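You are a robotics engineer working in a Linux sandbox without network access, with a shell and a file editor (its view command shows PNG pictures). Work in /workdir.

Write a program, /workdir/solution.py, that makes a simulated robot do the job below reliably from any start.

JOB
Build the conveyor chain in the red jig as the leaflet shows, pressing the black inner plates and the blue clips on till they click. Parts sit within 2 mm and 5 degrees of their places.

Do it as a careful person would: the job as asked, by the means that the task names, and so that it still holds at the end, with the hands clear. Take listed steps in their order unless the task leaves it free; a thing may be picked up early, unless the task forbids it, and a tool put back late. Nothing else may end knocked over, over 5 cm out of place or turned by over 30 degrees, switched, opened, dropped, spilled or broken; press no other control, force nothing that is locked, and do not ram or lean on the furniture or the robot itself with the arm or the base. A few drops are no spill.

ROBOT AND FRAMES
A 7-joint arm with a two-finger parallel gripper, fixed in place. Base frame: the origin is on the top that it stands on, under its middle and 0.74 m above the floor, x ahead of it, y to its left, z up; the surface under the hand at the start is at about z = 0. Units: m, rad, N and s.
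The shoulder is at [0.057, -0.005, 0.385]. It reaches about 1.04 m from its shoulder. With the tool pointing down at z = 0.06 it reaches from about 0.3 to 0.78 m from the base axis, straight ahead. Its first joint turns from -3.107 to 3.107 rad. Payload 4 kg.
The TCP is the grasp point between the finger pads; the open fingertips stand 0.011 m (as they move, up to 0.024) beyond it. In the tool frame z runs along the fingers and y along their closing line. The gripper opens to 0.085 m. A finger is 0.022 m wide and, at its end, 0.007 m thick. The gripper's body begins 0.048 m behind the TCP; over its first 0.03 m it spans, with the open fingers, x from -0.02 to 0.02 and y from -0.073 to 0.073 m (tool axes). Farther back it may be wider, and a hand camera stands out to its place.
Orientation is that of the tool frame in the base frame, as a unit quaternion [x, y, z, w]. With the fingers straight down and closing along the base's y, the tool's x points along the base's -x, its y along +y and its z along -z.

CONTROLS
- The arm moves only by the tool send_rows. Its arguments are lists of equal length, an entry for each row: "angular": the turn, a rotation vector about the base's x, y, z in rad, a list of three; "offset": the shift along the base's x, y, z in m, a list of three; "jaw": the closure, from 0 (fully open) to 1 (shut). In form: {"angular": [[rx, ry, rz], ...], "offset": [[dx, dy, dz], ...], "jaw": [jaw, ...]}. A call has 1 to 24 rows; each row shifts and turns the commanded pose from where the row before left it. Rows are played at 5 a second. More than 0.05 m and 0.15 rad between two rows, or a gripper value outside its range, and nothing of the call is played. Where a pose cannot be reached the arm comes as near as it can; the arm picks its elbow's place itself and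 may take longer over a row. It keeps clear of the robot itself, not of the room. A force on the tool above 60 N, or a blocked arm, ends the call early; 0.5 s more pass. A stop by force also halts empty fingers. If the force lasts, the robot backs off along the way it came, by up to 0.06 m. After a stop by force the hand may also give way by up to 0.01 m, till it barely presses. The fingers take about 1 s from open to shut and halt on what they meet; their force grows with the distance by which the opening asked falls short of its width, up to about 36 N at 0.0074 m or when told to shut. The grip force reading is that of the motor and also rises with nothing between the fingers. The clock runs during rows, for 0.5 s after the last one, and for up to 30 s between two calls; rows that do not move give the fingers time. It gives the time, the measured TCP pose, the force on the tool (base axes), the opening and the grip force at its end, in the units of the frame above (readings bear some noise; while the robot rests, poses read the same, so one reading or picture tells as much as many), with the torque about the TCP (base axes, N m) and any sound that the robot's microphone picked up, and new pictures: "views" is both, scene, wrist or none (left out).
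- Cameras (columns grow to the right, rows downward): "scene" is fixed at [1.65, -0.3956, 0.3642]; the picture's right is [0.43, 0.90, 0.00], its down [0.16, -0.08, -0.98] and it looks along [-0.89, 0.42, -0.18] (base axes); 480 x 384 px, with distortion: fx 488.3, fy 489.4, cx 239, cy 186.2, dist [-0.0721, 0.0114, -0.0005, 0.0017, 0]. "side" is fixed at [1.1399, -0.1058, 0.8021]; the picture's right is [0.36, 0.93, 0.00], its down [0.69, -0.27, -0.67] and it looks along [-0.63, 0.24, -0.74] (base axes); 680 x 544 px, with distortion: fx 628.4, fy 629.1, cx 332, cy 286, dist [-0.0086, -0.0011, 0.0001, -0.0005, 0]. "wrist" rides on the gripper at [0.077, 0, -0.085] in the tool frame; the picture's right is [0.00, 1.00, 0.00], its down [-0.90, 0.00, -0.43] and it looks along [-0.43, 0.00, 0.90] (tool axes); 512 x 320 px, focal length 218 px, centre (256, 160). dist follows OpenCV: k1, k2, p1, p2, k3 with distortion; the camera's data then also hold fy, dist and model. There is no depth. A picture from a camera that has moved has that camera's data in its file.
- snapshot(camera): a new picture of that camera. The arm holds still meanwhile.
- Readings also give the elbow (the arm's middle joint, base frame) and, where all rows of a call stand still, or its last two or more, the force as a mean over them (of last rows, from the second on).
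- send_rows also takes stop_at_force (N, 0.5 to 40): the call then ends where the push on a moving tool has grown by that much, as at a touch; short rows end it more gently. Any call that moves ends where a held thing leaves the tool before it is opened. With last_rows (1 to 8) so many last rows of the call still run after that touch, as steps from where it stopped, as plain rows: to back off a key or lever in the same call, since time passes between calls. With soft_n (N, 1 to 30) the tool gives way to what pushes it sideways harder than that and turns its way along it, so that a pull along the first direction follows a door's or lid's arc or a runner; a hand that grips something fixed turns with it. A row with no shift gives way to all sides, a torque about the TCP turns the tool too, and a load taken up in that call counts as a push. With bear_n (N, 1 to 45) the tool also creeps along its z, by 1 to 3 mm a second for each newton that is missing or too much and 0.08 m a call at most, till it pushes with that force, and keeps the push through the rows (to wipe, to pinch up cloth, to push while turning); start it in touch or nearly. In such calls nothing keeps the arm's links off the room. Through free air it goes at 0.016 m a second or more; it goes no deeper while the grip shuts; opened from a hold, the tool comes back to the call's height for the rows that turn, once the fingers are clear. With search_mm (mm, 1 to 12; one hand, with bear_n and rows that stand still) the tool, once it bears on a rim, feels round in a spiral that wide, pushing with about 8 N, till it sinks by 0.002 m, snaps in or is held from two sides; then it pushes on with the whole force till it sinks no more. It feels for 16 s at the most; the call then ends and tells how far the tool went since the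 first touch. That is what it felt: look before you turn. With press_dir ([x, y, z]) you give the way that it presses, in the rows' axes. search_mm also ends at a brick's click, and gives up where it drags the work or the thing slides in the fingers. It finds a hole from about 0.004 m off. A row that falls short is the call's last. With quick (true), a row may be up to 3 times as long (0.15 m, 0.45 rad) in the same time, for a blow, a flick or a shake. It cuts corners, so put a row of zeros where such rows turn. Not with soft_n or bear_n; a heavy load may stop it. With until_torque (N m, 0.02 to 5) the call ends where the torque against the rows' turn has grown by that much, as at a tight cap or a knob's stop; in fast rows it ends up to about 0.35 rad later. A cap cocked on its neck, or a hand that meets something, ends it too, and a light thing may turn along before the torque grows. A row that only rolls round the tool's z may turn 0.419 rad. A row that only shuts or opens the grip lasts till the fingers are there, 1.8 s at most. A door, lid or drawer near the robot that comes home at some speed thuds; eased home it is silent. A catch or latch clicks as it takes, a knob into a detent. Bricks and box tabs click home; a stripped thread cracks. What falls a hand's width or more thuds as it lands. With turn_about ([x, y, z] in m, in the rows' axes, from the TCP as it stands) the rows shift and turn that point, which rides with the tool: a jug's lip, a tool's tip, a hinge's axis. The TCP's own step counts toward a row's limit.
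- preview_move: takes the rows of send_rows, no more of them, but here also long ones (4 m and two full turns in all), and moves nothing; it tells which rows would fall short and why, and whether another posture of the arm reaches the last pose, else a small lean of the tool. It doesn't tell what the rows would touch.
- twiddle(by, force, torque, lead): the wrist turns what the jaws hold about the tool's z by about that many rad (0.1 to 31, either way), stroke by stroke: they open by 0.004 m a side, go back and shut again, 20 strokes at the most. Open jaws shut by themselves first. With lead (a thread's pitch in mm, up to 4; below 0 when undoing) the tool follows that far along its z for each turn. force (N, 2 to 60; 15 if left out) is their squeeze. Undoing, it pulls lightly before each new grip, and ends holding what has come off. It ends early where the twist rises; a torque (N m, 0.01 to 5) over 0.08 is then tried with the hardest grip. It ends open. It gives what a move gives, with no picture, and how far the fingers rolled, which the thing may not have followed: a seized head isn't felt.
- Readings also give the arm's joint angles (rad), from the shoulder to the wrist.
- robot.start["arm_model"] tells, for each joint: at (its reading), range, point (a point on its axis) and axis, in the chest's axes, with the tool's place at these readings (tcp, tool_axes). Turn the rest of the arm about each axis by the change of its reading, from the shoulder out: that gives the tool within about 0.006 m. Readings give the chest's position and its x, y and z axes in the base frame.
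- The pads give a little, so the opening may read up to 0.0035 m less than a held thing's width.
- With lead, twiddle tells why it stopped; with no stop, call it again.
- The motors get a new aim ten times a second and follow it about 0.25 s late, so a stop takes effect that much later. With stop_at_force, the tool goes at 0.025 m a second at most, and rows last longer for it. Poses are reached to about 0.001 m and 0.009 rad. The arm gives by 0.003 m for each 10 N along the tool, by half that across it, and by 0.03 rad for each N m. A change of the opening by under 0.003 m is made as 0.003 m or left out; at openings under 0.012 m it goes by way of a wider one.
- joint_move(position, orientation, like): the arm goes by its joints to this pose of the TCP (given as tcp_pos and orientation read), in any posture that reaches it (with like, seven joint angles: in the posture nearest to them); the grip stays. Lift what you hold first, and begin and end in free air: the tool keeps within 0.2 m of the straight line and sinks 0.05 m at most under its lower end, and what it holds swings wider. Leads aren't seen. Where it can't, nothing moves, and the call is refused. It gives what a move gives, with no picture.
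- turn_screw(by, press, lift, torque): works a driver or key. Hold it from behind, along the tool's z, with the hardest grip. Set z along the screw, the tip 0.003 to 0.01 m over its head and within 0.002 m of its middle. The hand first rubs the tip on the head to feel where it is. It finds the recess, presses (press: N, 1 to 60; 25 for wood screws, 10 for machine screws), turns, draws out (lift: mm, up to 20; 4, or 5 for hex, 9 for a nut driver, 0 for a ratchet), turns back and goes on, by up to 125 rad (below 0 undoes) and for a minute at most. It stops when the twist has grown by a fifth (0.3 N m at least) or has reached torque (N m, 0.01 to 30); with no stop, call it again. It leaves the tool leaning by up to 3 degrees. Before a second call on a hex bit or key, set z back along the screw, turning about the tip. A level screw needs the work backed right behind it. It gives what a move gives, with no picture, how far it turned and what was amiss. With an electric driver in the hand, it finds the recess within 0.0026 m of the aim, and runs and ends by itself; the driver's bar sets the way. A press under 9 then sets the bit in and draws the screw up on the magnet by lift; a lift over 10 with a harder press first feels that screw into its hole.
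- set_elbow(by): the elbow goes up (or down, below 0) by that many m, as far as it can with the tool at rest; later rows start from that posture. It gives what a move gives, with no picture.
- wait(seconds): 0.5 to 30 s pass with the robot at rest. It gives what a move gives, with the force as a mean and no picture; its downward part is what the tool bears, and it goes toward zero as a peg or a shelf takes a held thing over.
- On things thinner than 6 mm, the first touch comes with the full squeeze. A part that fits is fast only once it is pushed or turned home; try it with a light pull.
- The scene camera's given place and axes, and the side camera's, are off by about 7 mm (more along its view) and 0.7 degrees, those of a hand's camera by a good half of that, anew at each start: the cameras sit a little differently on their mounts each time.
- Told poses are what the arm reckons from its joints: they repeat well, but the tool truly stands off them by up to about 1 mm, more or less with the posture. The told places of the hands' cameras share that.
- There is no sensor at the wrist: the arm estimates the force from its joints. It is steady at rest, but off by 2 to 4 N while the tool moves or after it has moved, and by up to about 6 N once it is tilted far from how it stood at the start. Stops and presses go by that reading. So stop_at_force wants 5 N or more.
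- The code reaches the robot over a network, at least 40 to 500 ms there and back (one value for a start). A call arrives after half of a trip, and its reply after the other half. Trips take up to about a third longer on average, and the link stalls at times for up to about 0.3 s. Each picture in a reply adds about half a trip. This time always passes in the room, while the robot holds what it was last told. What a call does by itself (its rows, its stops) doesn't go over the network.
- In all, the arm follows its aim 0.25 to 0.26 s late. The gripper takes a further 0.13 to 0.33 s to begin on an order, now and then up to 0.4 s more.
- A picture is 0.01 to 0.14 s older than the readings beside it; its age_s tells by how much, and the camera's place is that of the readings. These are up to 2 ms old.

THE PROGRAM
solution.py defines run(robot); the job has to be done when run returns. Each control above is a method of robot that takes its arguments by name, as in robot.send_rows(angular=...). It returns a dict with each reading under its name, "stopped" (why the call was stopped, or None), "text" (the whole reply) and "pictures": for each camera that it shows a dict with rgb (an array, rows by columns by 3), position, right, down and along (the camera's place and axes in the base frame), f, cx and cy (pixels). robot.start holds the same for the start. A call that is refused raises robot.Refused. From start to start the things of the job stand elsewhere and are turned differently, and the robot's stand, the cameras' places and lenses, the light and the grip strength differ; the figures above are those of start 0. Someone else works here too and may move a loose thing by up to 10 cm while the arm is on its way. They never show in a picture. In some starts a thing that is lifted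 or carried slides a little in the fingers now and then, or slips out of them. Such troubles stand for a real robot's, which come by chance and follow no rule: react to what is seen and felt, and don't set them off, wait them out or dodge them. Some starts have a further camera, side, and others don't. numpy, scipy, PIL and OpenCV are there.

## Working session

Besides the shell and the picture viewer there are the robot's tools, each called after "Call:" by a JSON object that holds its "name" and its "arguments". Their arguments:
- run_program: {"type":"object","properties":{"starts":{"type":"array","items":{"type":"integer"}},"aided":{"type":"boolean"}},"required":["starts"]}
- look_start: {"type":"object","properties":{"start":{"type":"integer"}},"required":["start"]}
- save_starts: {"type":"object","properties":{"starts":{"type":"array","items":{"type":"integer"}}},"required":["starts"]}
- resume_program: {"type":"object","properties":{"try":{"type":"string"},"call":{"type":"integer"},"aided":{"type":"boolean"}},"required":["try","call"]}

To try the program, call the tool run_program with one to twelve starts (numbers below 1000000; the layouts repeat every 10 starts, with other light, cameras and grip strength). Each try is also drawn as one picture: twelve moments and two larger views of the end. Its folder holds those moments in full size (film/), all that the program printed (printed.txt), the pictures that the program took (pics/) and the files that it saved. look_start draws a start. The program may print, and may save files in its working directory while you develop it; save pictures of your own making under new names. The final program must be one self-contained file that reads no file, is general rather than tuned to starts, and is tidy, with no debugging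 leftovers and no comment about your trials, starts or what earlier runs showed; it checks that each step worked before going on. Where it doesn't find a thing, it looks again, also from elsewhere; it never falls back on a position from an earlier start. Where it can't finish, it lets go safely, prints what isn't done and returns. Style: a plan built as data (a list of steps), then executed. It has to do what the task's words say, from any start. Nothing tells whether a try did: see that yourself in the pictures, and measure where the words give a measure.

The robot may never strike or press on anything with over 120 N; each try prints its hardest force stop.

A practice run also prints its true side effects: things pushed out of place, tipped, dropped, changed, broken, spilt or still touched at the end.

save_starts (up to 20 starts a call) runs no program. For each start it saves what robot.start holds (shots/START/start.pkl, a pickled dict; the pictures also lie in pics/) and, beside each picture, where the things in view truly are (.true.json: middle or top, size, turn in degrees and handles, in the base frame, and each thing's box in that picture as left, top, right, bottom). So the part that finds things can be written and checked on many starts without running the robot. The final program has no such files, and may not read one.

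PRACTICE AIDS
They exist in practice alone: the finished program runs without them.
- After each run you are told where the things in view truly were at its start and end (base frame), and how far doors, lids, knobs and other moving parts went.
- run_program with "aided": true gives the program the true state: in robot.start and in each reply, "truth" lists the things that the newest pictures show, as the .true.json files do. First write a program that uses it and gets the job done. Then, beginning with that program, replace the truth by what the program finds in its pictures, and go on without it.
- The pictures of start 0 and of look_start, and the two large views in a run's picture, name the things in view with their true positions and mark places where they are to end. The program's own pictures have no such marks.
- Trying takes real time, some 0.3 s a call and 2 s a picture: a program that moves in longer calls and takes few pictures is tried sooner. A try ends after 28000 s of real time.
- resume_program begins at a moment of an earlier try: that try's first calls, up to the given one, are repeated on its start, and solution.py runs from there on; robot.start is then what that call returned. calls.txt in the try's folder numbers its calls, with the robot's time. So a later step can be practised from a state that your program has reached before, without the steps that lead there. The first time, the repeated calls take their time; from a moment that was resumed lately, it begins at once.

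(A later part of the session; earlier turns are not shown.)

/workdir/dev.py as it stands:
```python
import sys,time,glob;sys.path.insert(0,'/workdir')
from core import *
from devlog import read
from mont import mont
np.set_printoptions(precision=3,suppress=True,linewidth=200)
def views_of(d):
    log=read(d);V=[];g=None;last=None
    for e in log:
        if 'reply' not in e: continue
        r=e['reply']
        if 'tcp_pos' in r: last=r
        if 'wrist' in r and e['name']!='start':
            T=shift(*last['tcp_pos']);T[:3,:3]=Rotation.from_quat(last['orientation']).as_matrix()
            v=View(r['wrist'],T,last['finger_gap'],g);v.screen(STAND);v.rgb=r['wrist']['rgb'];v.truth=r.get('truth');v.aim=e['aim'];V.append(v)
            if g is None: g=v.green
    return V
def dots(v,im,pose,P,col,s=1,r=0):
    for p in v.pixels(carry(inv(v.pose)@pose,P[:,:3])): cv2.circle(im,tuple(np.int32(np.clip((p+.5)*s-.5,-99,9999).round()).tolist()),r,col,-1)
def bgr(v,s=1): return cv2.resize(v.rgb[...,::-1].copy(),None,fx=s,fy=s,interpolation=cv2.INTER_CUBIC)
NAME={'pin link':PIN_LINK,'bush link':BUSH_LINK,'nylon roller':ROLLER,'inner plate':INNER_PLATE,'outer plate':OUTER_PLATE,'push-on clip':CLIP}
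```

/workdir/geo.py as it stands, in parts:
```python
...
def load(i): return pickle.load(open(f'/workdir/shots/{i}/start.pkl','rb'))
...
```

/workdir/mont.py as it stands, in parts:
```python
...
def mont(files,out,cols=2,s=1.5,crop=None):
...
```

```bash
cd /workdir && cat tmp/t3.py && cat tmp/t5.py && ls runs shots | head -70 && nproc
```

```text
import sys;sys.path.insert(0,'/workdir')
from dev import *
import pickle
ims=[];out={}
for d in sorted(glob.glob('runs/00[78]_*')):
    V=views_of(d);S=V[:-5];C=V[-5:]
    t0=time.time();j=find_jig(S);E=np.r_[JIG_EDGES,POCKET_EDGES]
    F=[fit_empty_jig(v,j) for v in C];sh=sum(f is not None for f in F);j2,m=calibrate([v for v,f in zip(C,F) if f is not None],[f for f in F if f is not None],E[::4,:3])
    for v in V: v.pose=v.told@m
    t1=time.time();c=find_card(S,j2);t2=time.time();b=find_board(S);t3=time.time()
    print(d[5:],'jig',offset(j2)[:3]*1000,round(float(yaw_of(j2)),4),'mount',(offset(m)*1000).round(1),'sh %.2f'%sh,'JS %.2f'%match(S,JIG_PATTERN,j)[0],'card',None if c is None else (offset(inv(j2)@c)[[0,1,5]],match(S,CARD_PATTERN,c)[0].round(2)),'board',None if b is None else (offset(inv(j2)@b)[[0,1]],match(S,BOARD_PATTERN,b)[0].round(2)),'%.1f %.1f %.1f'%(t1-t0,t2-t1,t3-t2))
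    print('     per view',[ (offset(inv(j2)@fit_edges(v,E,j2,[.002]*3+[1e-4,1e-4,.003],(1.5,1,1))[0])[:3]*1000).round(1).tolist() for v in C])
    out[d]=(j2,m,c,b)
    v=S[-3];im=bgr(v)
    if c is not None:
        for _,P in CARD_PATTERN: dots(v,im,c,P,(255,0,255),r=2)
    if b is not None:
        for _,P in BOARD_PATTERN: dots(v,im,b,P,(0,255,255),r=1)
    ims.append(im)
pickle.dump(out,open('tmp/cal.pkl','wb'))
mont(ims,'tmp/a.png',4,0.9)
import sys;sys.path.insert(0,'/workdir')
from dev import *
import pickle,collections
cal=pickle.load(open('tmp/cal.pkl','rb'));st=collections.defaultdict(list);tt=0;n=0
for d in cal:
    V=views_of(d);j,m,c,b=cal[d]
    TT={(t['name'],tuple(t['centre'])):t for v in V for t in v.truth}
    for vi,v in enumerate(V):
        v.pose=v.told@m;v.screen(STAND+[Box((-.22,.22),(-.005,.31),(-.2,.005),c@CARD_SLOPE),Box((-.155,.155),(-.03,.03),(0,.012),j)])
        for k in LOOSE_KINDS+BOARD_KINDS:
            z=RAIL_TOP if k in BOARD_KINDS else 0
            t0=time.time();F=find_parts(v,k,z);tt+=time.time()-t0
            T=[t for t in TT.values() if NAME[t['name']] is k]
            if k is INNER_PLATE and T:
                T=[dict(T[0],centre=list(np.array(T[0]['centre'])+s*i*.055*np.array([-np.sin(np.radians(T[0]['yaw'])),np.cos(np.radians(T[0]['yaw'])),0]))) for s in(1,-1) for i in range(3)]
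                T=[t for i,t in enumerate(T) if i!=3 and np.abs(carry(inv(b),np.array([t['centre']]))[0,:2]).max()<.095]
            for p,s in F:
                onb=np.abs(place_of(inv(b)@p)[:2]).max()<.1
                if onb!=(z>0): continue
                e=[np.linalg.norm(place_of(p)[:2]-t['centre'][:2]) for t in T]
                p2,sh=fit_edges(v,k.edges,p,(.003,.003,.0005,0,0,.1*(k is not ROLLER)),(2,1.5,1,1))
                if e and min(e)<.012:
                    t=T[int(np.argmin(e))];t['hit%d'%vi]=1
                    st[k.name].append((s,sh,min(e)*1000,np.linalg.norm(place_of(p2)[:2]-t['centre'][:2])*1000,abs(wrap(np.degrees(yaw_of(p2))-t['yaw'],180))*(k is not ROLLER)))
                else: print('  false',d[5:],vi,k.name,place_of(p)[:2],'%.2f %.2f'%(s,sh))
            for t in T:
                p=flat(*t['centre'][:2],np.radians(t['yaw']),z);s,si=match([v],k.pattern,p)
                ray=place_of(p)-v.eye;ob=np.degrees(np.arccos(-ray[2]/np.linalg.norm(ray)))
                if 'hit%d'%vi not in t and si>.9 and ob<48: print('  miss',d[5:],vi,k.name,place_of(p)[:2],'%.2f'%s,'obl %.0f'%ob,[round(float(match([v],[g],p)[0]),2) for g in k.pattern])
        n+=1
for k,a in st.items(): print(k,len(a),np.percentile(a,[2,10,50,90,98],axis=0).T.round(2).tolist())
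print(tt/n)
runs:
002_start8
003_start0
004_start0
005_start0
006_start0
007_start8
008_start15
008_start20
008_start21
008_start22
008_start23
008_start24
008_start26
008_start27
008_start29
008_start5

shots:
0
1
10
11
12
13
14
15
16
17
18
19
2
3
4
5
6
7
8
9
2
```

View /workdir/start0/pics/000_side.png

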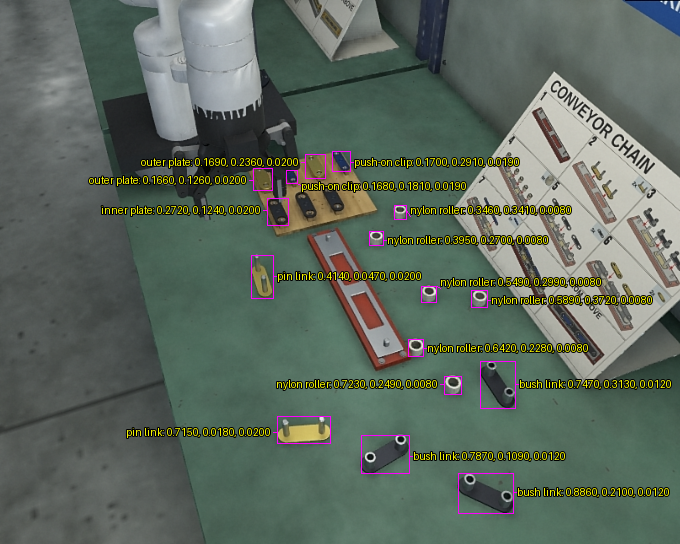

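```bash
cd /workdir && cat mont.py && python3 - <<'E'
import pickle,glob
L=pickle.load(open('runs/006_start0/log.pkl','rb'))
print(type(L),len(L))
e=L[5]
print(type(e), e.keys() if hasattr(e,'keys') else [type(x) for x in e])
print(len(glob.glob('runs/006_start0/pics/*wrist.png')))
E
ls runs/006_start0 | head; cat runs/006_start0/calls.txt | head -40
```

```text
import sys,cv2,numpy as np
def mont(files,out,cols=2,s=1.5,crop=None):
    ims=[]
    for f in files:
        i=cv2.imread(f) if isinstance(f,str) else f
        if crop: i=i[crop[1]:crop[3],crop[0]:crop[2]]
        i=cv2.resize(i,None,fx=s,fy=s,interpolation=cv2.INTER_CUBIC)
        if isinstance(f,str): cv2.putText(i,f.split('/')[-1],(3,14),0,0.5,(0,255,255),1)
        ims.append(i)
    while len(ims)%cols: ims.append(ims[0]*0)
    cv2.imwrite(out,np.vstack([np.hstack(ims[i:i+cols]) for i in range(0,len(ims),cols)]))
<class 'list'> 227
<class 'tuple'> [<class 'str'>, <class 'dict'>]
93
calls.txt
film
film.png
log.pkl
pics
printed.txt
solution.py
1 9.8 s joint_move
2 10.7 s send_rows
3 11.7 s send_rows
4 13.1 s send_rows
5 15.0 s send_rows
6 16.4 s send_rows
7 18.0 s send_rows
8 19.1 s send_rows
9 20.1 s send_rows
10 21.6 s send_rows
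11 23.4 s send_rows
12 24.6 s send_rows
13 25.6 s send_rows
14 28.4 s send_rows
15 29.9 s send_rows
16 31.9 s send_rows
17 33.4 s send_rows
18 36.2 s send_rows
19 37.4 s send_rows
20 38.3 s send_rows
21 39.9 s send_rows
22 41.7 s send_rows
23 43.0 s send_rows
24 44.0 s send_rows
25 46.2 s send_rows
26 47.5 s send_rows
27 49.5 s send_rows
28 50.9 s send_rows
29 53.7 s send_rows
30 54.8 s send_rows
31 55.8 s send_rows
32 59.6 s send_rows
33 61.4 s send_rows
34 62.4 s send_rows
35 66.4 s send_rows
36 68.2 s send_rows
37 69.1 s send_rows
38 72.7 s send_rows
39 74.5 s send_rows
40 75.5 s send_rows
```

```bash
cd /workdir && python3 - <<'E'
import glob
from mont import mont
F=sorted(glob.glob('runs/006_start0/pics/*wrist.png'))
mont([F[i] for i in (2,4,5,20,22,23,40,41,60,61,75,88)],'tmp/a.png',3,1.0)
E
```

```text
(no output)
```

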